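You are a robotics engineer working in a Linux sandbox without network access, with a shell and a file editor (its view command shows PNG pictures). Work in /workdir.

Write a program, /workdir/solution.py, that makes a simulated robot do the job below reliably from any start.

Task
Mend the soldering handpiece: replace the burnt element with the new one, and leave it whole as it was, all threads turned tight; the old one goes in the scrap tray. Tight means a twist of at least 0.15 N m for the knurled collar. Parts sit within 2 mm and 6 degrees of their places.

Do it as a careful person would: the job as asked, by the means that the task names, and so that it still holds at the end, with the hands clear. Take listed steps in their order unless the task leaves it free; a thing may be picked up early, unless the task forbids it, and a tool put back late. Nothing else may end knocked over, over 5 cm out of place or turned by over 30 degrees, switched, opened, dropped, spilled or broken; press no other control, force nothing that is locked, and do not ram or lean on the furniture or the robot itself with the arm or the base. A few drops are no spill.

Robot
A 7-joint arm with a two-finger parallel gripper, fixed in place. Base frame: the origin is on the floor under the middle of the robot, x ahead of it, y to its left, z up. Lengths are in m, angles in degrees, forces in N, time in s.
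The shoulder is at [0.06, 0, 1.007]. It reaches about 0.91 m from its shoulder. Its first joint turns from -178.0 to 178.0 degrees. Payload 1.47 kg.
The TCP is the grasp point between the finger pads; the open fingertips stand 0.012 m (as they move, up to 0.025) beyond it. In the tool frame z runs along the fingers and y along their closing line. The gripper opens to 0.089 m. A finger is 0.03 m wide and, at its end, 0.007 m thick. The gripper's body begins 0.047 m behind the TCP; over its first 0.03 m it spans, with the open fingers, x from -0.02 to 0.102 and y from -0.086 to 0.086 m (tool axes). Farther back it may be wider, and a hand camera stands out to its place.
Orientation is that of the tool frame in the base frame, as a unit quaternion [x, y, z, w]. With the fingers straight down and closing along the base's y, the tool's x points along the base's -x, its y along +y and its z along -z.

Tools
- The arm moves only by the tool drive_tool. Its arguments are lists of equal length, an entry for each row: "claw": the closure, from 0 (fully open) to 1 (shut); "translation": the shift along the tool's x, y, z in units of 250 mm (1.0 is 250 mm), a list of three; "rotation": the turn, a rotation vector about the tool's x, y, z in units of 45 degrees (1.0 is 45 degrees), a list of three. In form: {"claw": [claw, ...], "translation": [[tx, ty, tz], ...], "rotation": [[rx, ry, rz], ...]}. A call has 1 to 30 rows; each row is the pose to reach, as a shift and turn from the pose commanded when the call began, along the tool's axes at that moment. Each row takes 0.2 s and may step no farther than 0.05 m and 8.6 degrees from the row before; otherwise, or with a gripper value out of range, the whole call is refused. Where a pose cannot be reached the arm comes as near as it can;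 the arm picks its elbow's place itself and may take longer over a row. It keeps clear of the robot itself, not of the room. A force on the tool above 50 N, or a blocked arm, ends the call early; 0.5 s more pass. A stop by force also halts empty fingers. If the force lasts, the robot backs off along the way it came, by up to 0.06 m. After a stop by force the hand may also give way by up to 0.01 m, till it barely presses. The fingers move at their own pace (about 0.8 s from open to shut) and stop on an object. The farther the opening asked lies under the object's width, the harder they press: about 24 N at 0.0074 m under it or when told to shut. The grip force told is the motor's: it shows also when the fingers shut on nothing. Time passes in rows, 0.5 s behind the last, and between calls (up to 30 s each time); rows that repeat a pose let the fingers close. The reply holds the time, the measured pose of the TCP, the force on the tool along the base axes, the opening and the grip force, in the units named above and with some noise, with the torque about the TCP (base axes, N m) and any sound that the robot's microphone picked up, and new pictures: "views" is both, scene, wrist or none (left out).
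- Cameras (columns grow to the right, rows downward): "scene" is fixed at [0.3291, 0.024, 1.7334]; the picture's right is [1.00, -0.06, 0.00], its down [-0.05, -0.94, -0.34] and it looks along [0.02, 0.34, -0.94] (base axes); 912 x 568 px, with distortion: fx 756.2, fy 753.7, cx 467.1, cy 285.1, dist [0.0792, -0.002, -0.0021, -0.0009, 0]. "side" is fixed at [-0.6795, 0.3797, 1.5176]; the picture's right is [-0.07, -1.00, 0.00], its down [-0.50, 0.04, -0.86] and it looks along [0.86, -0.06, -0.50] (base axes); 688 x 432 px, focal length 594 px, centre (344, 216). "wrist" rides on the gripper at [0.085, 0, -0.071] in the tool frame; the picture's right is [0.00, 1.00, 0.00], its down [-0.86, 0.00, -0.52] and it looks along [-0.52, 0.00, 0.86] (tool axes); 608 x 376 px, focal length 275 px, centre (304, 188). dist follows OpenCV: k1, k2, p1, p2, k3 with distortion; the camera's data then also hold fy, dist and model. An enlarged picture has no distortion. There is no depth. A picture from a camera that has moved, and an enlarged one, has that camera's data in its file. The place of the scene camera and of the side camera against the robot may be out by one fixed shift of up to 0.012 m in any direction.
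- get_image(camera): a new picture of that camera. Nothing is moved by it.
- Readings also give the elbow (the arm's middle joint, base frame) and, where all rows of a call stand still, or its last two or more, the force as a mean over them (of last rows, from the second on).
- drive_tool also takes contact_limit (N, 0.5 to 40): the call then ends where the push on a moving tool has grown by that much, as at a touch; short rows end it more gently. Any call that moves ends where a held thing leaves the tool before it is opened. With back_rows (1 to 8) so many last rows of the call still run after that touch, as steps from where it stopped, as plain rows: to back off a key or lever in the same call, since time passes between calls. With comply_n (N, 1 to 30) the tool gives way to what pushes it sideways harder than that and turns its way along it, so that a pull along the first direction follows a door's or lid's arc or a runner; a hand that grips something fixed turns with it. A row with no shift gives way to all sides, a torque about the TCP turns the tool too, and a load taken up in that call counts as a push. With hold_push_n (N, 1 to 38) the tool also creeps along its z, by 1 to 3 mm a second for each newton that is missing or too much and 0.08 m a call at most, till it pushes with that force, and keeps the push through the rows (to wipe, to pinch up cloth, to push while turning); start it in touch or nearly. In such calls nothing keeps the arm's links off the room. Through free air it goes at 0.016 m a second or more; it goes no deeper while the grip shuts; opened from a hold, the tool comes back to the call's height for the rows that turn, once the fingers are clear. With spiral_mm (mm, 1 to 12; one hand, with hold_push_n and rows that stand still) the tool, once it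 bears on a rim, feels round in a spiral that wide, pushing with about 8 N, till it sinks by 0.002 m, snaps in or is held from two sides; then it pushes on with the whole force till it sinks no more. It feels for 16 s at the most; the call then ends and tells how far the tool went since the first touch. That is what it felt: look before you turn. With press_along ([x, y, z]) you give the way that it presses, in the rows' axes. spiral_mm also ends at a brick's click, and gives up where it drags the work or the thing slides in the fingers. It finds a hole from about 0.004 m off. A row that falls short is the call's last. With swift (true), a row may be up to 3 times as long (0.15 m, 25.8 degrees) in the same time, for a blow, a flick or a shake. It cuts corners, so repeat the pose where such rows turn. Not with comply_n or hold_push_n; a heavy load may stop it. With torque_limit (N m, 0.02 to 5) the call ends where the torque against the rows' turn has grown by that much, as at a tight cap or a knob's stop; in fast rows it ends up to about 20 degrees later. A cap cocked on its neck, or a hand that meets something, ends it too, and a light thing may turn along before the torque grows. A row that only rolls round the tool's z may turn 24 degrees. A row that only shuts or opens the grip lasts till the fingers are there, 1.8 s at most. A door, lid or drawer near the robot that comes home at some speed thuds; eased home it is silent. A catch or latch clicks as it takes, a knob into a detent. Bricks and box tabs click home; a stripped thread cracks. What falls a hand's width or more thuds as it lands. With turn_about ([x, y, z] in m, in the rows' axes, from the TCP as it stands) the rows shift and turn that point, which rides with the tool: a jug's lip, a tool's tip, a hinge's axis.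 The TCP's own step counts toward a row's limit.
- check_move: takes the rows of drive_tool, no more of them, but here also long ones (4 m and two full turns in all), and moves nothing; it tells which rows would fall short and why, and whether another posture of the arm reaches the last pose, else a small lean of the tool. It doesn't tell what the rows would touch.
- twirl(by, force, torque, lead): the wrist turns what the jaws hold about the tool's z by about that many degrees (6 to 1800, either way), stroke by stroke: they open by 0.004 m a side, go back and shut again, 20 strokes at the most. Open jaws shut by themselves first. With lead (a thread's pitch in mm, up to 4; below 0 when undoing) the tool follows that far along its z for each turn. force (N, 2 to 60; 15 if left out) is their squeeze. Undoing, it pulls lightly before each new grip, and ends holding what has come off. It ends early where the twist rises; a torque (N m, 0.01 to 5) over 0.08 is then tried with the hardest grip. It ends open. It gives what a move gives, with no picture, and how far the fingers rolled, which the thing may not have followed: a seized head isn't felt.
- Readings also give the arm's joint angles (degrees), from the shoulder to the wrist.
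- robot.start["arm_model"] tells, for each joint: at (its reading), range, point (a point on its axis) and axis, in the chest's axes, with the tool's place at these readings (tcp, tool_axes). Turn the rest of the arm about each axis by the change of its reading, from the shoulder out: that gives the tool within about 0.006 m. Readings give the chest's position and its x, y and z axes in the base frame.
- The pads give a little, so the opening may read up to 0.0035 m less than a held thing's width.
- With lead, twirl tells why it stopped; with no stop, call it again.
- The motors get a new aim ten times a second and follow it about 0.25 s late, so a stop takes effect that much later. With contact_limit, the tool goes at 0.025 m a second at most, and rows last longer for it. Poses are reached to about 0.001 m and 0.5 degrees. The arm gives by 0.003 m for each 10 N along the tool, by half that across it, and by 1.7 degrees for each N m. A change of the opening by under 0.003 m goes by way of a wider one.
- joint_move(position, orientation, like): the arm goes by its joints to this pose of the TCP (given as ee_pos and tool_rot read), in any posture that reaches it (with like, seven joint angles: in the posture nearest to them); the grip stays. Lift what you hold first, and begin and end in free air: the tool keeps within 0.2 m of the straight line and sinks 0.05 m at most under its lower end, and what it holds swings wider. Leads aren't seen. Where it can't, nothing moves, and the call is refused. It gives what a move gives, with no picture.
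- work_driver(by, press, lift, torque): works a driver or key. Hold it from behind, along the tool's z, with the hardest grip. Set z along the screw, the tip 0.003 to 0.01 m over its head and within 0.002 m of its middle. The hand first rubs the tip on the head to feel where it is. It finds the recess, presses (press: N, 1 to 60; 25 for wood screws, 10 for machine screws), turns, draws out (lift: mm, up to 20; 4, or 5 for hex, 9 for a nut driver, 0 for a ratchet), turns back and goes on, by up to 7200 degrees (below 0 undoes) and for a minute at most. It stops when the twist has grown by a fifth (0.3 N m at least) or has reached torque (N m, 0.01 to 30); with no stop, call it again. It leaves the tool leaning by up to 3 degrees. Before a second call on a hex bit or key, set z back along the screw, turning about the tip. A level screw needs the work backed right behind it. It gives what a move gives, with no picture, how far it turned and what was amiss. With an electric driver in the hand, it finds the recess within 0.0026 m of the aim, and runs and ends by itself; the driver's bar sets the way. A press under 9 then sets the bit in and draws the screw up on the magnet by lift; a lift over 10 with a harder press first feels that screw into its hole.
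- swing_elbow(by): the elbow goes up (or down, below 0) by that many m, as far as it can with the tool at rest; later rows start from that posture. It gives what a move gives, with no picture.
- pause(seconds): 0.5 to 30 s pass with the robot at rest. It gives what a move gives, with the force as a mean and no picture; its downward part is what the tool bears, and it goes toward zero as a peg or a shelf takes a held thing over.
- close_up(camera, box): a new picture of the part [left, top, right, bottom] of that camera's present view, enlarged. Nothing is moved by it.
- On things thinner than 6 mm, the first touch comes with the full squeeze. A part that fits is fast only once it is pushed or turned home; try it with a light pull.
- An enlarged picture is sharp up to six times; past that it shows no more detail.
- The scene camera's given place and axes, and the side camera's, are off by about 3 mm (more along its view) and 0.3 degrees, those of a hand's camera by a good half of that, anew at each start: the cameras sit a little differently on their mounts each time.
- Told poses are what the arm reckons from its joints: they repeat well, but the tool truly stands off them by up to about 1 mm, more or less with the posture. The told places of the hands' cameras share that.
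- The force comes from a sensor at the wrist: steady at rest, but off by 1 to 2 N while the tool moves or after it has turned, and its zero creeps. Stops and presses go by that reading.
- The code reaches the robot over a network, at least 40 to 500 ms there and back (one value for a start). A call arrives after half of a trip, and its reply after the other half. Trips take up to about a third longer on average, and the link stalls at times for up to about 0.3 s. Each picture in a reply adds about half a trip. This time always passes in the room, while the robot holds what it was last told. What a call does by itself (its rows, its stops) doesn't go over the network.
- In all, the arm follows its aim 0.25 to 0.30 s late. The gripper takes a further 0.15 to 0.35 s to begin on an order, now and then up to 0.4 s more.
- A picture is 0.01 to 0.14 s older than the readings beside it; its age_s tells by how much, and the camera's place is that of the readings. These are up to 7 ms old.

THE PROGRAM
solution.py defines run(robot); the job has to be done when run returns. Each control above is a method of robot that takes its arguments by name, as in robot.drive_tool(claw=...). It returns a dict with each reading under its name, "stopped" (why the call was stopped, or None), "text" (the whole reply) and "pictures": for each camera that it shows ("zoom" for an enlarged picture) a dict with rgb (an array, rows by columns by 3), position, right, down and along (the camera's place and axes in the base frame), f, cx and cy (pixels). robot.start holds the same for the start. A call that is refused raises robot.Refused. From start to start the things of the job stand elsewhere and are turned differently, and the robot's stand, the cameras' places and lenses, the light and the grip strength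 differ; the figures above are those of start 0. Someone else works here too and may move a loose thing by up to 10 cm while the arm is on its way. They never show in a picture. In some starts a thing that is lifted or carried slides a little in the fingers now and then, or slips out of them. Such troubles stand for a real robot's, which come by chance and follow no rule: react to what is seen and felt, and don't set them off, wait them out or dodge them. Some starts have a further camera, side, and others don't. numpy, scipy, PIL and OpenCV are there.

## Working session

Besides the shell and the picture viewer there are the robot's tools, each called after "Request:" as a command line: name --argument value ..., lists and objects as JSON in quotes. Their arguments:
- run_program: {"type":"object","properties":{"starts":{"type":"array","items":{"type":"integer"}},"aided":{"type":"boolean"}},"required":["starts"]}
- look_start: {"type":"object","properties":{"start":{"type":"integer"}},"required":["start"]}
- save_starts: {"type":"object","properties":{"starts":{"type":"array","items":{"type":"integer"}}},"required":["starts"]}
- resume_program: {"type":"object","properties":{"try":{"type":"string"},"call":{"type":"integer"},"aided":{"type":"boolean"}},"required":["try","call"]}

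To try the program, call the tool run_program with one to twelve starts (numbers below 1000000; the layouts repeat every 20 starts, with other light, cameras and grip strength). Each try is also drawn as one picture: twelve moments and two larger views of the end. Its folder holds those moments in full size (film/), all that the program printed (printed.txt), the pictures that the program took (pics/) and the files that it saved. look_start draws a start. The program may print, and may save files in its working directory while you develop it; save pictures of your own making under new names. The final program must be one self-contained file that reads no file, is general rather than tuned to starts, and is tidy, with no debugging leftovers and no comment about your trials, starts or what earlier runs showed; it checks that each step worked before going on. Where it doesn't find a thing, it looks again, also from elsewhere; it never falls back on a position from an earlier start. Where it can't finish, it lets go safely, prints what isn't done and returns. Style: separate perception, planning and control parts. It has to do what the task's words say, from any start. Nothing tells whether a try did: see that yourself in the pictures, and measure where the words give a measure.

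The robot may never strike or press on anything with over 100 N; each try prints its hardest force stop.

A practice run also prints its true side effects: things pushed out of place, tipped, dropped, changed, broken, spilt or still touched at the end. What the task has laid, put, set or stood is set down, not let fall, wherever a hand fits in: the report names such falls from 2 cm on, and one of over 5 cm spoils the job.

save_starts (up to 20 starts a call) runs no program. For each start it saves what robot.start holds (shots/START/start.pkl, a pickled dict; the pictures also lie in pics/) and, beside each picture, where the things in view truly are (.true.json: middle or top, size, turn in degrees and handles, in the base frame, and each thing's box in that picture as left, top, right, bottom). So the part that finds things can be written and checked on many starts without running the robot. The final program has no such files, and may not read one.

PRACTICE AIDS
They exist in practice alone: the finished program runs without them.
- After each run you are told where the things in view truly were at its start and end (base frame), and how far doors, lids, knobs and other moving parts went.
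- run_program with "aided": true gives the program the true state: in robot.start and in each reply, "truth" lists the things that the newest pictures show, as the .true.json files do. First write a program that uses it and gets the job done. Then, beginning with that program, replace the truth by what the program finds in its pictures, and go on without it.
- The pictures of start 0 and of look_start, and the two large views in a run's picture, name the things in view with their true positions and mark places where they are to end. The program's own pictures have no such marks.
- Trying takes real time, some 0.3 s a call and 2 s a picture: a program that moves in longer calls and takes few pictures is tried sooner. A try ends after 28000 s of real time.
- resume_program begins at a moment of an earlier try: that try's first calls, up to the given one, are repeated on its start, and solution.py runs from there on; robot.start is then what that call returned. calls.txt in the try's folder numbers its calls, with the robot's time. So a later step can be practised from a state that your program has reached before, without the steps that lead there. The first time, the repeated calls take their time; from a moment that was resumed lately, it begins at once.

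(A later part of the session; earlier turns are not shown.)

```bash
cd /workdir && wc -l src/*.py && cat src/a_model.py src/b_fit.py
```

```text
  333 src/a_model.py
  252 src/b_fit.py
  212 src/c_find.py
  436 src/d_plan.py
  132 src/e_control.py
  595 src/f_job.py
 1960 total
"""Mend the soldering handpiece: swap the burnt element for the new one.

The file has five parts: the shapes of the things, perception (finding them in pictures),
planning (where the hand can go), control (moving and feeling) and the job's steps.
Lengths are in m unless marked as mm, angles in degrees.
"""
import contextlib
import itertools
import math
from functools import cached_property

import cv2
import numpy as np
from scipy.spatial.transform import Rotation

MM = 0.001
EX, EY, UP = np.eye(3)
ORIGIN = np.zeros(3)


class Trouble(Exception):
    """A step has not worked; it may be tried again."""


class Refusal(Trouble):
    """The robot has refused a move."""


def unit(v):
    v = np.asarray(v, float)
    return v / np.maximum(np.linalg.norm(v, axis=-1, keepdims=True), 1e-12)


def level(v):
    return np.array([v[0], v[1], 0.0])


def level_distance(a, b):
    return np.linalg.norm((a - b)[..., :2], axis=-1)


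def at_height(point, z):
    return np.array([point[0], point[1], z])


def heading(v):
    return math.degrees(math.atan2(v[1], v[0]))


def turn(axis, angle):
    return Rotation.from_rotvec(unit(axis) * math.radians(angle)).as_matrix()


def angle_between(a, b):
    return math.degrees(math.acos(np.clip(unit(a) @ unit(b), -1.0, 1.0)))


class Pose:
    """A place and the three axes of a frame, as the columns of R."""

    def __init__(self, p, R=None):
        self.p = np.array(p, float)
        self.R = np.eye(3) if R is None else np.array(R, float)

    @classmethod
    def along(cls, p, axis):
        """The pose with its z along the axis and its y level."""
        z = unit(axis)
        y = turn(UP, heading(z))[:, 1]
        return cls(p, np.column_stack([np.cross(y, z), y, z]))

    @property
    def axis(self):
        return self.R[:, 2]

    def __matmul__(self, other):
        return Pose(self.apply(other.p), self.R @ other.R)

    def inverse(self):
        return Pose(-self.p @ self.R, self.R.T)

    def apply(self, points):
        return np.asarray(points) @ self.R.T + self.p

    def local(self, points):
        return (np.asarray(points) - self.p) @ self.R

    def shifted(self, by):
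        return Pose(self.p + by, self.R)

    def turned(self, rotation, pivot):
        return Pose(pivot + rotation @ (self.p - pivot), rotation @ self.R)

    def spun(self, angle):
        return Pose(self.p, self.R @ turn(UP, angle))

    def angle_to(self, other):
        return math.degrees(Rotation.from_matrix(self.R.T @ other.R).magnitude())


# ----------------------------------------------------------------------------------------------
# Shapes
# ----------------------------------------------------------------------------------------------

class Lathe:
    """A round body. Its outside, bore and visible rings are (height, radius) pairs in mm."""

    def __init__(self, outside, rings, bore=((0, 0), (1, 0))):
        self.outside = np.array(outside, float) * MM
        self.rings = np.array(rings, float) * MM
        self.bore = np.array(bore, float) * MM
        self.length = self.outside[-1, 0]
        self.radius = self.outside[:, 1].max()

    def radius_at(self, height):
        return np.interp(height, *self.outside.T)

    def contour(self, eye, step):
        """Points and tangents of the rings, and of the sides as they are seen from eye."""
        points, tangents = [], []
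        away, bearing = math.hypot(eye[0], eye[1]), math.atan2(eye[1], eye[0])
        for (z0, r0), (z1, r1) in zip(self.outside, self.outside[1:]):
            if z1 - z0 < 1.5 * MM:
                continue
            grazing = (r0 + (eye[2] - z0) * (r1 - r0) / (z1 - z0)) / max(away, 1e-6)
            for side in (-1, 1) if abs(grazing) < 1 else ():
                a = bearing + side * math.acos(grazing)
                out = np.array([math.cos(a), math.sin(a), 0.0])
                line, along = sample_line(out * r0 + UP * z0, out * r1 + UP * z1, step)
                points.append(line)
                tangents.append(along)
        for z, r in self.rings:
            a = np.linspace(0, 2 * math.pi, max(12, int(8 * r / step)), endpoint=False)
            points.append(np.column_stack([r * np.cos(a), r * np.sin(a), np.full(len(a), z)]))
            tangents.append(np.column_stack([-np.sin(a), np.cos(a), np.zeros(len(a))]))
        return np.vstack(points), np.vstack(tangents)

    def hides(self, points, eye):
        """Which of the points lie behind or inside the body."""
        rays = unit(eye - points)
        flat = np.maximum((rays[:, :2] ** 2).sum(1), 1e-9)
        nearest = -(points[:, :2] * rays[:, :2]).sum(1) / flat
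        miss = ((points[:, :2] + rays[:, :2] * nearest[:, None]) ** 2).sum(1)
        half = np.sqrt(np.maximum(self.radius ** 2 - miss, 0) / flat)
        ends = (np.array([[0.0], [self.length]]) - points[:, 2]) / (rays[:, 2] + 1e-9)
        first = np.maximum(np.maximum(nearest - half, ends.min(0)), 0)
        last = np.minimum(nearest + half, ends.max(0))
        steps = first[:, None] + (last - first)[:, None] * np.linspace(0, 1, 30)
        probes = points[:, None] + rays[:, None] * steps[..., None]
        r, z, skin = np.hypot(probes[..., 0], probes[..., 1]), probes[..., 2], 0.08 * MM
        outer = np.minimum(self.radius_at(z - skin), self.radius_at(z + skin)) - skin
        inner = np.interp(z, *self.bore.T)
        solid = (r < outer) & (r >= inner + skin * (inner > 0))
        return (solid & (z > skin) & (z < self.length - skin)).any(1) & (last > first)

    def skin(self):
        """Points that cover the outside, for clearance checks."""
        z = np.linspace(0, self.length, int(self.length / (4 * MM)) + 2)[:, None]
        a = np.linspace(0, 2 * math.pi, 12, endpoint=False)
        r = self.radius_at(z)
        return np.stack([r * np.cos(a), r * np.sin(a), z + 0 * a], -1).reshape(-1, 3)


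class Block:
    """A box that stands on its frame's origin, narrower by taper at its foot; sizes are in mm."""

    def __init__(self, length, width, height, taper=0):
        self.high = np.array([length / 2, width / 2, height]) * MM
        self.low = -level(self.high)
        self.taper = taper * MM

    def covers(self, points):
        return (np.abs(points[..., :2]) < self.high[:2]).all(-1)

    def sides(self):
        corners = np.array([[1, -1, 0], [1, 1, 0], [-1, 1, 0], [-1, -1, 0]]) * self.high
        return zip(corners, np.roll(corners, -1, 0))

    def contour(self, eye, step):
        top = UP * self.high[2]
        lines = [sample_line(a + top, b + top, step) for a, b in self.sides()]
        lines += [sample_line(a - np.sign(a) * self.taper, b - np.sign(b) * self.taper, step)
                  for a, b in self.sides()
                  if (eye - a) @ unit(a + b) > (eye - top)[2] * self.taper / top[2]]
        return np.vstack([line[0] for line in lines]), np.vstack([line[1] for line in lines])

    def hides(self, points, eye):
        rays = unit(eye - points) + 1e-9
        ends = np.stack([self.low + 0.2 * MM - points, self.high - 0.2 * MM - points]) / rays
        return ends.max(0).min(1) > np.maximum(ends.min(0).max(1), 0)

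    def skin(self):
        heights = np.arange(self.high[2], 0, -8 * MM)
        return np.vstack([sample_line(a + UP * z, b + UP * z, 4 * MM)[0]
                          for a, b in self.sides() for z in heights])


def sample_line(a, b, step):
    count = max(1, int(np.linalg.norm(b - a) / step))
    points = a + (b - a) * ((np.arange(count) + 0.5) / count)[:, None]
    return points, np.tile(unit(b - a), (count, 1))


class Thing:
    """Shapes that move as one; pieces are (shape, offset) pairs in the frame given by pose."""

    def __init__(self, pieces, pose, middle=(0, 0, 0)):
        self.pieces, self.pose, self.middle = pieces, pose, np.array(middle, float)

    @property
    def centre(self):
        return self.pose.apply(self.middle)

    def placed(self, pose):
        return Thing(self.pieces, pose, self.middle)

    def moved(self, twist):
        """The thing shifted by twist[:3] and turned about its centre by twist[3:] (radians)."""
        rotation = Rotation.from_rotvec(twist[3:]).as_matrix()
        return self.placed(self.pose.turned(rotation, self.centre).shifted(twist[:3]))

    def hides(self, points, eye):
        points, eye = self.pose.local(points), self.pose.local(eye)
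        return np.any([shape.hides(points - at, eye - at) for shape, at in self.pieces], axis=0)

    def contour(self, eye, step, others=()):
        """The visible edge points and their tangents, in the base frame."""
        drawn = [(*shape.contour(self.pose.local(eye) - at, step), at) for shape, at in self.pieces]
        points = self.pose.apply(np.vstack([p + at for p, _, at in drawn]))
        tangents = np.vstack([t for _, t, _ in drawn]) @ self.pose.R.T
        seen = ~np.any([thing.hides(points, eye) for thing in (self, *others)], axis=0)
        return points[seen], tangents[seen]

    def skin(self):
        return self.pose.apply(np.vstack([shape.skin() + at for shape, at in self.pieces]))


class Part:
    """A part of the handpiece. Heights are in mm.

    seat: its foot over the bench when fitted; mouth: the same where it begins to go on;
    grip: the stretch of it that the fingers take; peg: its place on the rest.
    """

    def __init__(self, name, shape, seat, mouth, grip, peg):
        self.name, self.shape, self.peg = name, shape, peg
        self.seat, self.mouth, self.grip = seat * MM, mouth * MM, np.array(grip) * MM
        self.length, self.radius = shape.length, shape.radius
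        self.width = 2 * float(shape.radius_at(self.grip.mean()))

    def at(self, pose):
        return Thing([(self.shape, ORIGIN)], pose, UP * self.length / 2)

    def lying(self, spot, axis):
        """The part's pose when it rests on a level spot with its axis along the given one."""
        middle = spot + UP * (self.length / 2 if abs(axis[2]) > 0.5 else self.radius)
        return Pose.along(middle - axis * self.length / 2, axis)


ELEMENT_OUTSIDE = [(0, 3.7), (0.8, 4.5), (11.2, 4.5), (12, 3.7), (12.01, 3), (69.2, 3), (70, 2.2)]
ELEMENT_RINGS = [(0.8, 4.5), (11.2, 4.5), (12.01, 3), (70, 2.2)]
NEW = Part('new element', Lathe(ELEMENT_OUTSIDE, ELEMENT_RINGS),
           seat=100, mouth=112, grip=(42, 62), peg=0)
OLD = Part('burnt element', Lathe(ELEMENT_OUTSIDE, ELEMENT_RINGS + [(26, 3), (34, 3)]),
           seat=100, mouth=112, grip=(42, 62), peg=None)
BIT = Part('soldering bit',
           Lathe([(0, 5), (32, 5), (32.01, 3.1), (44, 3.1), (56, 0.55)],
                 [(0, 5), (32, 5), (41, 3.1), (56, 0.55)]),
           seat=142, mouth=170, grip=(14, 30), peg=1)
BARREL = Part('barrel',
              Lathe([(0, 8.8), (2, 8.8), (2.01, 7.2), (63, 7.2), (66, 5.4)],
                    [(0, 8.8), (2, 8.8), (2.01, 7.2), (40, 7.2), (60, 7.2), (66, 5.4), (66, 3.6)]),
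              seat=112, mouth=196, grip=(36, 56), peg=2)
COLLAR = Part('collar',
              Lathe([(0, 13.4), (1, 13.8), (12.7, 13.8), (15.8, 12)],
                    [(0, 13.4), (12.7, 13.8), (15.8, 12), (15.8, 7.6), (0, 9.8)],
                    bore=[(0, 9.8), (9, 9.4), (9.01, 7.6), (15.8, 7.6)]),
              seat=105, mouth=196, grip=(4, 13), peg=3)

HANDLE = Lathe([(0, 12.5), (21, 12.8), (39, 12), (50, 14.9), (52, 14.9), (55, 10.5), (55.01, 9),
                (65.5, 9), (67, 7.6)],
               [(22.5, 13.3), (24.7, 13), (27.5, 13.3), (29.7, 13), (32.5, 13.3), (34.7, 13),
                (52, 14.9), (67, 7.6), (67, 5.3)], bore=[(54.9, 0), (55, 4.7), (66, 4.7), (67, 5.3)])
HANDLE_FOOT = 45 * MM
HOLDER_BULK = Block(62, 62, 15)
HOLDER = [(Block(64, 64, 7), ORIGIN), (Block(108, 25, 4), ORIGIN), (Block(43, 48, 45), ORIGIN)]
TRAY = Block(130, 90, 28, taper=4)
TRAY_WALLS = [wall for side in (-MM, MM) for wall in ((Block(130, 4, 28), EY * 43 * side),
                                                      (Block(4, 90, 28), EX * 63 * side))]
TRAY_FLOOR = 4 * MM
PLATE = Block(219.5, 59.5, 12)
PEGS = [Lathe([(0, 9), (14, 9)], [(0, 9), (14, 9)], bore=[(0, 5), (14, 5.7)]),
        Lathe([(0, 2.5), (15, 2.5), (16, 1.5)], [(0, 2.5), (16, 1.5)]),
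        Lathe([(0, 4.7), (19, 4.7), (20, 3.7)], [(0, 4.7), (20, 3.7)]),
        Lathe([(0, 6.4), (9, 6.4), (10, 5.3)], [(0, 6.4), (10, 5.3)])]
PEG_PLACES = [np.array([x, 0, 12]) * MM for x in np.linspace(-80, 80, 4)]
REST = [(PLATE, ORIGIN), *zip(PEGS, PEG_PLACES)]
LEAFLET = np.array([[0.45 * z - 8, y, z]
                    for y in range(-330, 331, 12) for z in range(0, 271, 12)]) * MM
THREAD_PITCH = 1.5 * MM
THREAD_LENGTH = 6 * MM


def handpiece_at(pose, parts):
    pieces = [(HANDLE, UP * HANDLE_FOOT)] + [(part.shape, UP * part.seat) for part in parts]
    return Thing(pieces, pose, UP * BARREL.seat)


FINGERTIP = np.array([0, 0, 25]) * MM
CAMERA_PLACE = np.array([85, 0, -71]) * MM


def finger_boxes(opening):
    """The fingers and their links as (low, high) corners in the tool frame."""
    y = opening / 2 / MM
    z = float(np.interp(opening / MM, [0, 13, 28, 40, 62, 89], [24.3, 25.2, 25, 24.2, 20.5, 12.5]))
    side = np.array([[(-15, y, z - 40), (15, y + 7, z)],
                     [(-15, y + 2, z - 50), (15, y + 15, z - 16)],
                     [(-15, y + 2, z - 72), (15, y + 26, z - 33)],
                     [(-7, y + 20, -75), (7, min(y + 52, 86), z - 52)]]) * MM
    return np.concatenate([side, np.sort(side * [1, -1, 1], axis=1)])


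HAND_BOXES = np.array([[(-27, -52, -80), (28, 52, -46)],
                       [(-38, -52, -290), (38, 52, -80)],
                       [(-57, -18, -118), (-33, 18, -81)],
                       [(72, -15, -100), (110, 15, -62)],
                       [(36, -6, -128), (80, 6, -88)]]) * MM


def box_corners(boxes):
    picks = np.array([[i, j, k] for i in (0, 1) for j in (0, 1) for k in (0, 1)])
    return boxes[:, picks, np.arange(3)]


# ----------------------------------------------------------------------------------------------
# Perception
# ----------------------------------------------------------------------------------------------

SURE = 0.6


class View:
    """A picture of the hand's camera; mount corrects the camera's told place, in tool axes."""

    DIRECTIONS = 12

    def __init__(self, picture, tool, opening, mount):
        self.rgb = np.asarray(picture['rgb'])[..., :3]
        self.size = np.array(self.rgb.shape[1::-1])
        self.axes = unit([picture['right'], picture['down'], picture['along']])
        self.f = float(picture['f'])
        self.middle = np.array([picture['cx'], picture['cy']]) - 0.5
        self.told_eye = np.array(picture['position'], float)
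        self.tool, self.opening, self.mount = tool, opening, mount

    @property
    def eye(self):
        return self.told_eye + self.tool.R @ self.mount

    def project(self, points):
        d = (np.asarray(points) - self.eye) @ self.axes.T
        return self.middle + self.f * d[..., :2] / np.maximum(d[..., 2:], 5 * MM)

    def on_plane(self, pixel, z):
        ray = np.append((np.asarray(pixel) - self.middle) / self.f, 1.0) @ self.axes
        return self.eye + ray * (z - self.eye[2]) / min(ray[2], -0.05)

    def pixel_size(self, point):
        return max((point - self.eye) @ self.axes[2], 0.02) / self.f

    @cached_property
    def clear(self):
        """The pixels that the fingers leave free."""
        mask = np.ones(self.rgb.shape[:2], np.uint8)
        boxes = finger_boxes(self.opening) + np.array([[[-1, -0.1, -1], [1, 0.1, 1]]]) * MM
        for corners in box_corners(boxes):
            outline = np.clip(self.project(self.tool.apply(corners)), -2e4, 2e4)
            cv2.fillConvexPoly(mask, cv2.convexHull(outline.round().astype(np.int32)), 0)
        return cv2.erode(mask, np.ones((5, 5), np.uint8), borderValue=0)

    def shows(self, pixels):
        pixels = np.clip(pixels.round().astype(int), 0, self.size - 1)
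        return self.clear[pixels[..., 1], pixels[..., 0]] > 0

    @cached_property
    def smooth(self):
        return cv2.GaussianBlur(self.rgb.astype(np.float32), (0, 0), 1.2)

    @cached_property
    def gradient(self):
        """Slopes along u and v of brightness and of two colour differences, in units of noise."""
        mix = np.array([[1, 1, 1], [0.9, -0.9, 0], [0.5, 0.5, -1]], np.float32) / 3
        planes = cv2.transform(self.smooth, mix)
        slopes = np.stack([cv2.Sobel(planes, cv2.CV_32F, *d, scale=1 / 8) for d in ((1, 0), (0, 1))])
        noise = np.percentile(np.hypot(*slopes[:, ::3, ::3]), 40, axis=(0, 1))
        return slopes / np.maximum(noise, 0.12).astype(np.float32)

    @cached_property
    def edge_distance(self):
        """For each direction of an edge's normal, every pixel's distance to such an edge."""
        strongest = np.hypot(*self.gradient).argmax(-1)[None, ..., None]
        du, dv = np.take_along_axis(self.gradient, strongest, -1)[..., 0]
        edges = cv2.Canny((du * 20).astype(np.int16), (dv * 20).astype(np.int16), 70, 110,
                          L2gradient=True) * self.clear > 0
        direction = np.arctan2(dv, du) / math.pi * self.DIRECTIONS
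        half = self.DIRECTIONS / 2
        near = [np.abs((direction - k + half) % self.DIRECTIONS - half) < 1.3
                for k in range(self.DIRECTIONS)]
        return np.stack([np.minimum(cv2.distanceTransform((~(edges & n)).astype(np.uint8),
                                                          cv2.DIST_L2, 3), 99) for n in near])

    @cached_property
    def tones(self):
        """The logarithms of red, green and blue, less the picture's brightness and colour cast."""
        logs = np.log(self.smooth + 8)
        free = logs[self.clear > 0][::7]
        grey = free.mean(1, keepdims=True)
        return logs - np.median(free - grey, axis=0) - np.median(grey)


def sample(image, pixels):
    return cv2.remap(image, pixels.astype(np.float32), None, cv2.INTER_LINEAR)


def shifts(*moves):
    """Freedoms of a fit: each is a vector as long as the search reaches."""
    return [np.concatenate([move, np.zeros(3)]) for move in moves]


def turns(angle, *axes):
    return [np.concatenate([np.zeros(3), unit(axis) * math.radians(angle)]) for axis in axes]


def on_bench(reach, angle):
    return shifts(EX * reach, EY * reach) + turns(angle, UP)


class Outline:
    """A thing's edges as they should appear in a view, and how each freedom moves them."""

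    def __init__(self, view, thing, freedoms=(), others=()):
        points, tangents = thing.contour(view.eye, self.step(view, thing), others)
        pixels = view.project(points)
        _, apart = np.unique(pixels // 3 @ [1, 1e4], return_index=True)
        kept = apart[view.shows(pixels[apart])]
        points, tangents = points[kept], tangents[kept]
        self.view, self.pixels = view, pixels[kept]
        self.slack = max(2.0, 0.35 * MM / view.pixel_size(thing.centre))
        self.normals = unit(view.project(points + 1e-4 * tangents) - self.pixels)[:, ::-1] * [1, -1]
        direction = np.arctan2(self.normals[:, 1], self.normals[:, 0]) / math.pi * View.DIRECTIONS
        self.directions = direction.round().astype(int) % View.DIRECTIONS
        moves = [twist[:3] + np.cross(twist[3:], points - thing.centre) for twist in freedoms]
        self.flow = np.array([(view.project(points + 0.01 * m) - self.pixels) * 100 for m in moves])

    @staticmethod
    def step(view, thing):
        return np.clip(5 * view.pixel_size(thing.centre), 0.6 * MM, 3 * MM)

    def agreement(self, amounts, tolerance):
        """For each trial move, how many of the points come near an edge of their direction."""
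        pixels = self.pixels + np.tensordot(amounts, self.flow, 1)
        pixels = np.clip(pixels + 0.5, 0, self.view.size - 1).astype(np.int32)
        distance = self.view.edge_distance[self.directions, pixels[..., 1], pixels[..., 0]]
        return (1 / (1 + (distance / tolerance) ** 2)).sum(1)

    def edge_offsets(self, looseness=1.0):
        """For each point: how far along its normal the clearest near edge is, its weight, and
        how far the search went."""
        reach = round(2 * looseness * self.slack) / 2
        offsets = np.arange(-reach - 0.5, reach + 0.6, 0.5)
        pixels = self.pixels[:, None] + self.normals[:, None] * offsets[:, None]
        du, dv = (sample(slope, pixels) for slope in self.view.gradient)
        across = du * self.normals[:, :1, None] + dv * self.normals[:, 1:, None]
        along = du * self.normals[:, 1:, None] - dv * self.normals[:, :1, None]
        strength = np.linalg.norm(across, axis=-1)
        left, mid, right = strength[:, :-2], strength[:, 1:-1], strength[:, 2:]
        skew = np.linalg.norm(along, axis=-1)[:, 1:-1]
        peak = (mid >= left) & (mid > right) & (mid > 3.5) & (mid > 1.7 * skew)
        merit = peak * np.sqrt(mid) * np.exp(-0.5 * (offsets[1:-1] / reach) ** 2)
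        best = np.arange(len(merit)), merit.argmax(1)
        bend = np.maximum(2 * mid[best] - left[best] - right[best], 1e-6)
        fraction = np.clip(0.25 * (right[best] - left[best]) / bend, -0.25, 0.25)
        weights = peak[best] * mid[best] / (mid[best] + 6)
        return offsets[1:-1][best[1]] + fraction, weights, np.full(len(weights), reach)


def outlines(views, thing, freedoms=(), others=()):
    drawn = [Outline(view, thing, freedoms, others) for view in views]
    return [outline for outline in drawn if len(outline.pixels) >= 12]


def support(views, thing, others=()):
    """The share of the thing's visible outline that lies on edges in the pictures."""
    found = [outline.edge_offsets()[1] > 0 for outline in outlines(views, thing, (), others)]
    return float(np.concatenate(found).mean()) if found else 0.0


def search(views, thing, freedoms, others=()):
    """The best place of the thing within the reach of its freedoms, by narrowing trials."""
    drawn = outlines(views, thing, freedoms, others)
    if not drawn:
        return thing
    count = sum(len(outline.pixels) for outline in drawn)
    across = np.hstack([(outline.flow * outline.normals).sum(-1) for outline in drawn])
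    stiffness, modes = np.linalg.eigh(across @ across.T / count)
    pixels_per_unit = np.sqrt(np.maximum(stiffness, 1e-6))
    chance = np.random.default_rng(0)
    trials = chance.uniform(-1, 1, (min(6 ** len(freedoms) * 20, 4000), len(freedoms)))
    trials[:len(trials) // 4] *= 0.3
    trials[0] = 0
    for tolerance in (6.0, 4.0, 2.5, 1.5, 1.2):
        merit = sum(outline.agreement(trials, tolerance) for outline in drawn) / count
        best = trials[np.argsort(0.02 * (trials ** 2).mean(1) - merit)[:40]]
        spread = np.minimum(0.7 * tolerance / pixels_per_unit, 0.3)
        children = np.repeat(best, 20, 0) + chance.normal(size=(800, len(spread))) * spread @ modes.T
        trials = np.vstack([best, np.clip(children, -1.1, 1.1)])
    return thing.moved(best[0] @ np.array(freedoms))


def refine(views, thing, freedoms, others=()):
    """The thing drawn onto the nearest edges, by robust least squares."""
    for looseness in (2.0, 1.5, 1.25, 1.0):
        drawn = outlines(views, thing, freedoms, others)
        if not drawn:
            break
        flow = np.hstack([(outline.flow * outline.normals).sum(-1) for outline in drawn]).T
        offsets, weights, reach = np.hstack([outline.edge_offsets(looseness) for outline in drawn])
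        amounts = np.zeros(len(freedoms))
        for _ in range(4):
            trust = weights / (1 + ((offsets - flow @ amounts) / (0.4 * reach)) ** 2)
            amounts = np.linalg.solve(flow.T * trust @ flow + 8 * np.eye(len(amounts)),
                                      flow.T @ (trust * offsets))
        thing = thing.moved(amounts @ np.array(freedoms))
    return thing


def fit(views, thing, freedoms, others=()):
    """The thing as the pictures show it, and the share of its outline that they bear out."""
    rough = search(views, thing, freedoms, others)
    rough = search(views, rough, [0.3 * twist for twist in freedoms], others)
    found = refine(views, rough, freedoms, others)
    return found, support(views, found, others)


def best_of(fits, least=SURE):
    """The thing of the best fit, or None if the pictures bear none out."""
    thing, share = max(fits, key=lambda found: found[1], default=(None, 0))
    return thing if share >= least else None


def best_fit(views, guesses, freedoms, others=(), least=SURE):
    return best_of([fit(views, guess, freedoms, others) for guess in guesses], least)


def exposure(view, thing, others):
    """The share of the thing's outline that is neither hidden nor out of the picture."""
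    whole = thing.contour(view.eye, Outline.step(view, thing))[0]
    return len(Outline(view, thing, (), others).pixels) / max(len(whole), 1)


def free_fit(view, guesses, reach, angle, others):
    """The best fit of a part that may have shifted by reach and tipped by angle from a guess."""
    moves = shifts(EX * reach, EY * reach, UP * 11 * MM)
    fits = [fit([view], guess, moves + turns(angle, *guess.pose.R.T[:2]), others)
            for guess in guesses]
    return best_of([found for found in fits if exposure(view, found[0], others) > 0.55])


def depth_fit(view, thing, first_eye, others):
    """The fit that settles what a look from the first eye has left open, or None."""
    ray = unit(thing.centre - first_eye)
    across = unit(np.cross(ray, thing.centre - view.eye))
    hinge = unit(np.cross(ray, thing.pose.axis))
    freedoms = (shifts(ray * 25 * MM, across * 2 * MM)
                + turns(12, hinge) + turns(5, np.cross(hinge, thing.pose.axis)))
    found = best_fit([view], [thing], freedoms, others, least=0.55)
    return found if found and exposure(view, found, others) > 0.5 else None


def plainest_fit(view, guess, choices, others=()):
    """The fit with the first choice of freedoms that does about as well as any, or None."""
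    fits = [fit([view], guess, freedoms, others) for freedoms in choices]
    enough = max(max(share for _, share in fits) - 0.06, SURE)
    return next((thing for thing, share in fits if share >= enough), None)
```

```bash
cd /workdir && cat src/c_find.py
```

```text
REDNESS = np.array([1.0, -0.5, -0.5])
BLUENESS = np.array([-1.0, 0.0, 1.0])
DARKNESS = np.array([-1.0, -1.0, -1.0]) / 3


class GroundMap:
    """A view redrawn as seen from straight above, on the level plane through centre."""

    CELL = 2 * MM

    def __init__(self, view, centre):
        steps = np.arange(-230, 231) * self.CELL
        self.points = centre + EX * steps[None, :, None] + EY * steps[:, None, None]
        self.pixels = view.project(self.points)
        self.shown = cv2.erode(view.shows(self.pixels).astype(np.uint8), np.ones((5, 5))) > 0
        self.tones = sample(view.tones, self.pixels)

    @classmethod
    def at_height(cls, view, z):
        return cls(view, view.on_plane(view.size / 2, z))

    def slopes(self, field):
        """The way in which the field rises, near unit length on every clear edge."""
        slopes = np.array(np.gradient(cv2.GaussianBlur(field, (0, 0), 1.0))[::-1]) * self.shown
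        return slopes / (np.hypot(*slopes) + 0.02)

    def rectangles(self, field, block, count):
        """The poses at which the block's top best encloses a patch where the field is high."""
        dx, dy = self.slopes(field)
        inflow = -(np.gradient(dx, axis=1) + np.gradient(dy, axis=0)).astype(np.float32)
        reach = int(np.hypot(*block.high[:2]) / self.CELL) + 2
        offsets = self.points[:2 * reach + 1, :2 * reach + 1] - self.points[reach, reach]
        axes = [turn(UP, angle) for angle in range(0, 180, 3)]
        insides = [(block.high - np.abs(offsets @ R))[..., :2].min(-1) / self.CELL for R in axes]
        merits = np.array([cv2.filter2D(inflow, -1, np.clip(k + 0.5, 0, 1)) for k in insides])
        merit, poses = merits.max(0), []
        for _ in range(count):
            v, u = np.unravel_index(merit.argmax(), merit.shape)
            foot = self.points[v, u] - UP * block.high[2]
            poses.append(Pose(foot, axes[merits[:, v, u].argmax()]))
            cv2.circle(merit, (int(u), int(v)), int(30 * MM / self.CELL), 0, -1)
        return poses


def spot_tray(view):
    """Roughly the middle of the tray's rim, from the largest red patch and its size, or None."""
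    red = (view.tones @ REDNESS > 0.5).astype(np.uint8) * view.clear
    patches, _ = cv2.findContours(cv2.morphologyEx(red, cv2.MORPH_OPEN, np.ones((5, 5))),
                                  cv2.RETR_EXTERNAL, cv2.CHAIN_APPROX_SIMPLE)
    patch = max(patches, key=cv2.contourArea, default=None)
    if patch is None or cv2.contourArea(patch) < 400:
        return None
    rays = np.array([view.on_plane(p, view.eye[2] - 1) - view.eye for p in patch[:, 0]])
    middle, sides, _ = cv2.minAreaRect(rays[:, :2].astype(np.float32))
    return view.eye + np.append(middle, -1) * math.sqrt(4 * TRAY.high[:2].prod() / np.prod(sides))


def find_tray(view, bench):
    """The tray; None if it is not seen."""
    ground = GroundMap.at_height(view, bench + TRAY.high[2])
    pose, = ground.rectangles(ground.tones @ REDNESS, TRAY, 1)
    return best_fit([view], [Thing([(TRAY, ORIGIN)], pose)], on_bench(8 * MM, 5))


def find_plate(view, bench):
    """The rest's plate, with either end first; None if it is not seen."""
    ground = GroundMap.at_height(view, bench + PLATE.high[2])
    poses = ground.rectangles(ground.tones @ DARKNESS, PLATE, 2)
    return best_fit([view], [Thing([(PLATE, ORIGIN)], pose) for pose in poses],
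                    on_bench(12 * MM, 4), least=0.7)


def clearest(views, finder, bench):
    """Of what the finder finds in each view, the one that all the views bear out best."""
    found = filter(None, (finder(view, bench) for view in views))
    best = max(found, key=lambda thing: support(views, thing), default=None)
    return best and refine(views, best, on_bench(2 * MM, 1))


def is_gone(view, thing, others):
    """Whether the view should show a good part of the thing, and does not."""
    if exposure(view, thing, others) < 0.3:
        return False
    return support([view], refine([view], thing, on_bench(3 * MM, 2), others), others) < SURE


def spot_holders(view, bench):
    """Whole handpieces at the places that look most like the blue holder."""
    ground = GroundMap.at_height(view, bench + HOLDER_BULK.high[2])
    poses = ground.rectangles(np.maximum(ground.tones @ BLUENESS, 0.15), HOLDER_BULK, 5)
    return [handpiece_at(pose, (COLLAR, BARREL, BIT)) for pose in poses]


def spot_stray(view, before, part, bench, known):
    """Spots where something of the part's size has come to lie since the view before."""
    unexplained = np.ones(view.rgb.shape[:2], np.float32)
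    for thing in known:
        outline = np.clip(view.project(thing.skin()), -2e4, 2e4).astype(np.int32)
        cv2.fillConvexPoly(unexplained, cv2.convexHull(outline), 0)
    centre = view.on_plane(view.size / 2, bench + part.radius)
    now, then = GroundMap(view, centre), GroundMap(before, centre)
    change = now.tones - then.tones
    change = np.linalg.norm(change - np.median(change[now.shown], axis=0), axis=-1)
    change *= sample(cv2.erode(unexplained, np.ones((7, 7))), now.pixels)
    footprint = Block(max(part.length, part.width) / MM, part.width / MM + 4, part.radius / MM)
    return now.rectangles(np.maximum(change, 0.08), footprint, 3)


def resting_ways(part, spot):
    """The ways in which the part may rest on a spot whose x runs along what was seen there."""
    if part.length > part.width:
        axes = [spot.R[:, 0], -spot.R[:, 0], UP]
    else:
        axes = [UP, -UP] + [turn(UP, angle)[:, 0] for angle in range(0, 360, 45)]
    return [part.at(part.lying(spot.p, axis)) for axis in axes]


def find_leaflet(view, start, outward):
    """A pose on the foot of the pale board beyond start, with x pointing behind it, or None."""
    ground = GroundMap(view, start)
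    offsets = ground.points - start
    brightness = ground.tones[..., 0]
    near = ground.shown & (np.linalg.norm(offsets, axis=-1) < 0.15)
    paler = np.clip((brightness - np.percentile(brightness[near], 65)) / 0.15, 0, 1)
    slopes = ground.slopes(brightness) * paler
    merit, foot = 0.15, None
    for angle in np.arange(-50, 50, 1.5):
        axes = turn(UP, outward + angle)
        cells = np.clip(offsets @ axes[:, 0] / ground.CELL, 0, 250).astype(int)
        rise = np.bincount(cells.ravel(), np.tensordot(axes[:2, 0], slopes, 1).ravel(), 251)
        rise = np.convolve(rise, np.ones(3) / 3, 'same')[40:-2] * ground.CELL
        first = np.argmax(rise >= 0.7 * rise.max())
        if rise.max() > merit:
            merit, foot = rise.max(), Pose(start + axes[:, 0] * (first + 40) * ground.CELL, axes)
    return foot


def find_clutter(view, bench):
    """Points at which the bench is not bare: the outlines of things, and its own edge."""
    ground = GroundMap.at_height(view, bench)
    return ground.points[np.hypot(*ground.slopes(ground.tones @ DARKNESS)) > 0.45][::3]


def calibrate(sightings):
    """The true place of a point that was sighted in several views, and the camera's true mount."""
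    rows, targets = [np.hstack([np.zeros((3, 3)), 0.08 * np.eye(3)])], [np.zeros(3)]
    for view, point in sightings.items():
        ray = unit(point - view.eye)
        weight = np.eye(3) - 0.85 * np.outer(ray, ray)
        rows.append(weight @ np.hstack([np.eye(3), -view.tool.R]))
        targets.append(weight @ (point - view.tool.R @ view.mount))
    return np.split(np.linalg.lstsq(np.vstack(rows), np.hstack(targets), rcond=None)[0], 2)


class Scene:
    """What is known of the bench: the fixtures, and the pose of each part that is not held."""

    def __init__(self, base):
        self.base = base
        self.bench = base.p[2]
        self.holder = Thing(HOLDER, base)
        self.rest = self.tray = self.leaflet = self.clutter = None
        self.poses = {part: Pose(base.p + UP * part.seat) for part in (OLD, BIT, BARREL, COLLAR)}
        self.suspected = []

    def is_fitted(self, part):
        """Whether the part is on the handpiece."""
        return part in self.poses and level_distance(self.poses[part].p, self.base.p) < 6 * MM

    def handpiece(self):
        return handpiece_at(self.base, filter(self.is_fitted, self.poses))

    def parts(self, without=None):
        return [part.at(pose) for part, pose in self.poses.items() if part is not without]

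    def solids(self, without=None):
        """The things that can hide another."""
        things = [self.holder, handpiece_at(self.base, ())] + self.parts(without)
        if self.rest not in (None, without):
            things.append(self.rest)
        if self.tray not in (None, without):
            things.append(Thing(TRAY_WALLS, self.tray.pose))
        return things

    def obstacles(self):
        """Points on all that the hand has to keep clear of."""
        skins = [thing.skin() for thing in self.solids() + self.suspected]
        return np.vstack(skins + ([self.leaflet.apply(LEAFLET)] if self.leaflet else []))

    def floor(self, points):
        """The height of the level surface under each point."""
        heights = np.full(points.shape[:-1], self.bench)
        tops = [(self.holder, block, block.high[2]) for block, _ in HOLDER]
        tops += [(self.rest, PLATE, PLATE.high[2]), (self.tray, TRAY, TRAY_FLOOR)]
        for thing, block, top in tops:
            if thing:
                over = block.covers(thing.pose.local(points))
                heights = np.maximum(heights, self.bench + top * over)
        return heights

    def move(self, thing, pose):
        """Note the new pose of the rest or the tray, with the parts on it; how far it has gone."""
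        block, before = thing.pieces[0][0], thing.skin()
        if pose.R[:, 0] @ thing.pose.R[:, 0] < 0:
            pose = pose.spun(180)
        for part, old in self.poses.items():
            if block.covers(thing.pose.local(part.at(old).centre)):
                self.poses[part] = pose @ thing.pose.inverse() @ old
        thing.pose = pose
        return level_distance(thing.skin(), before).max()
```

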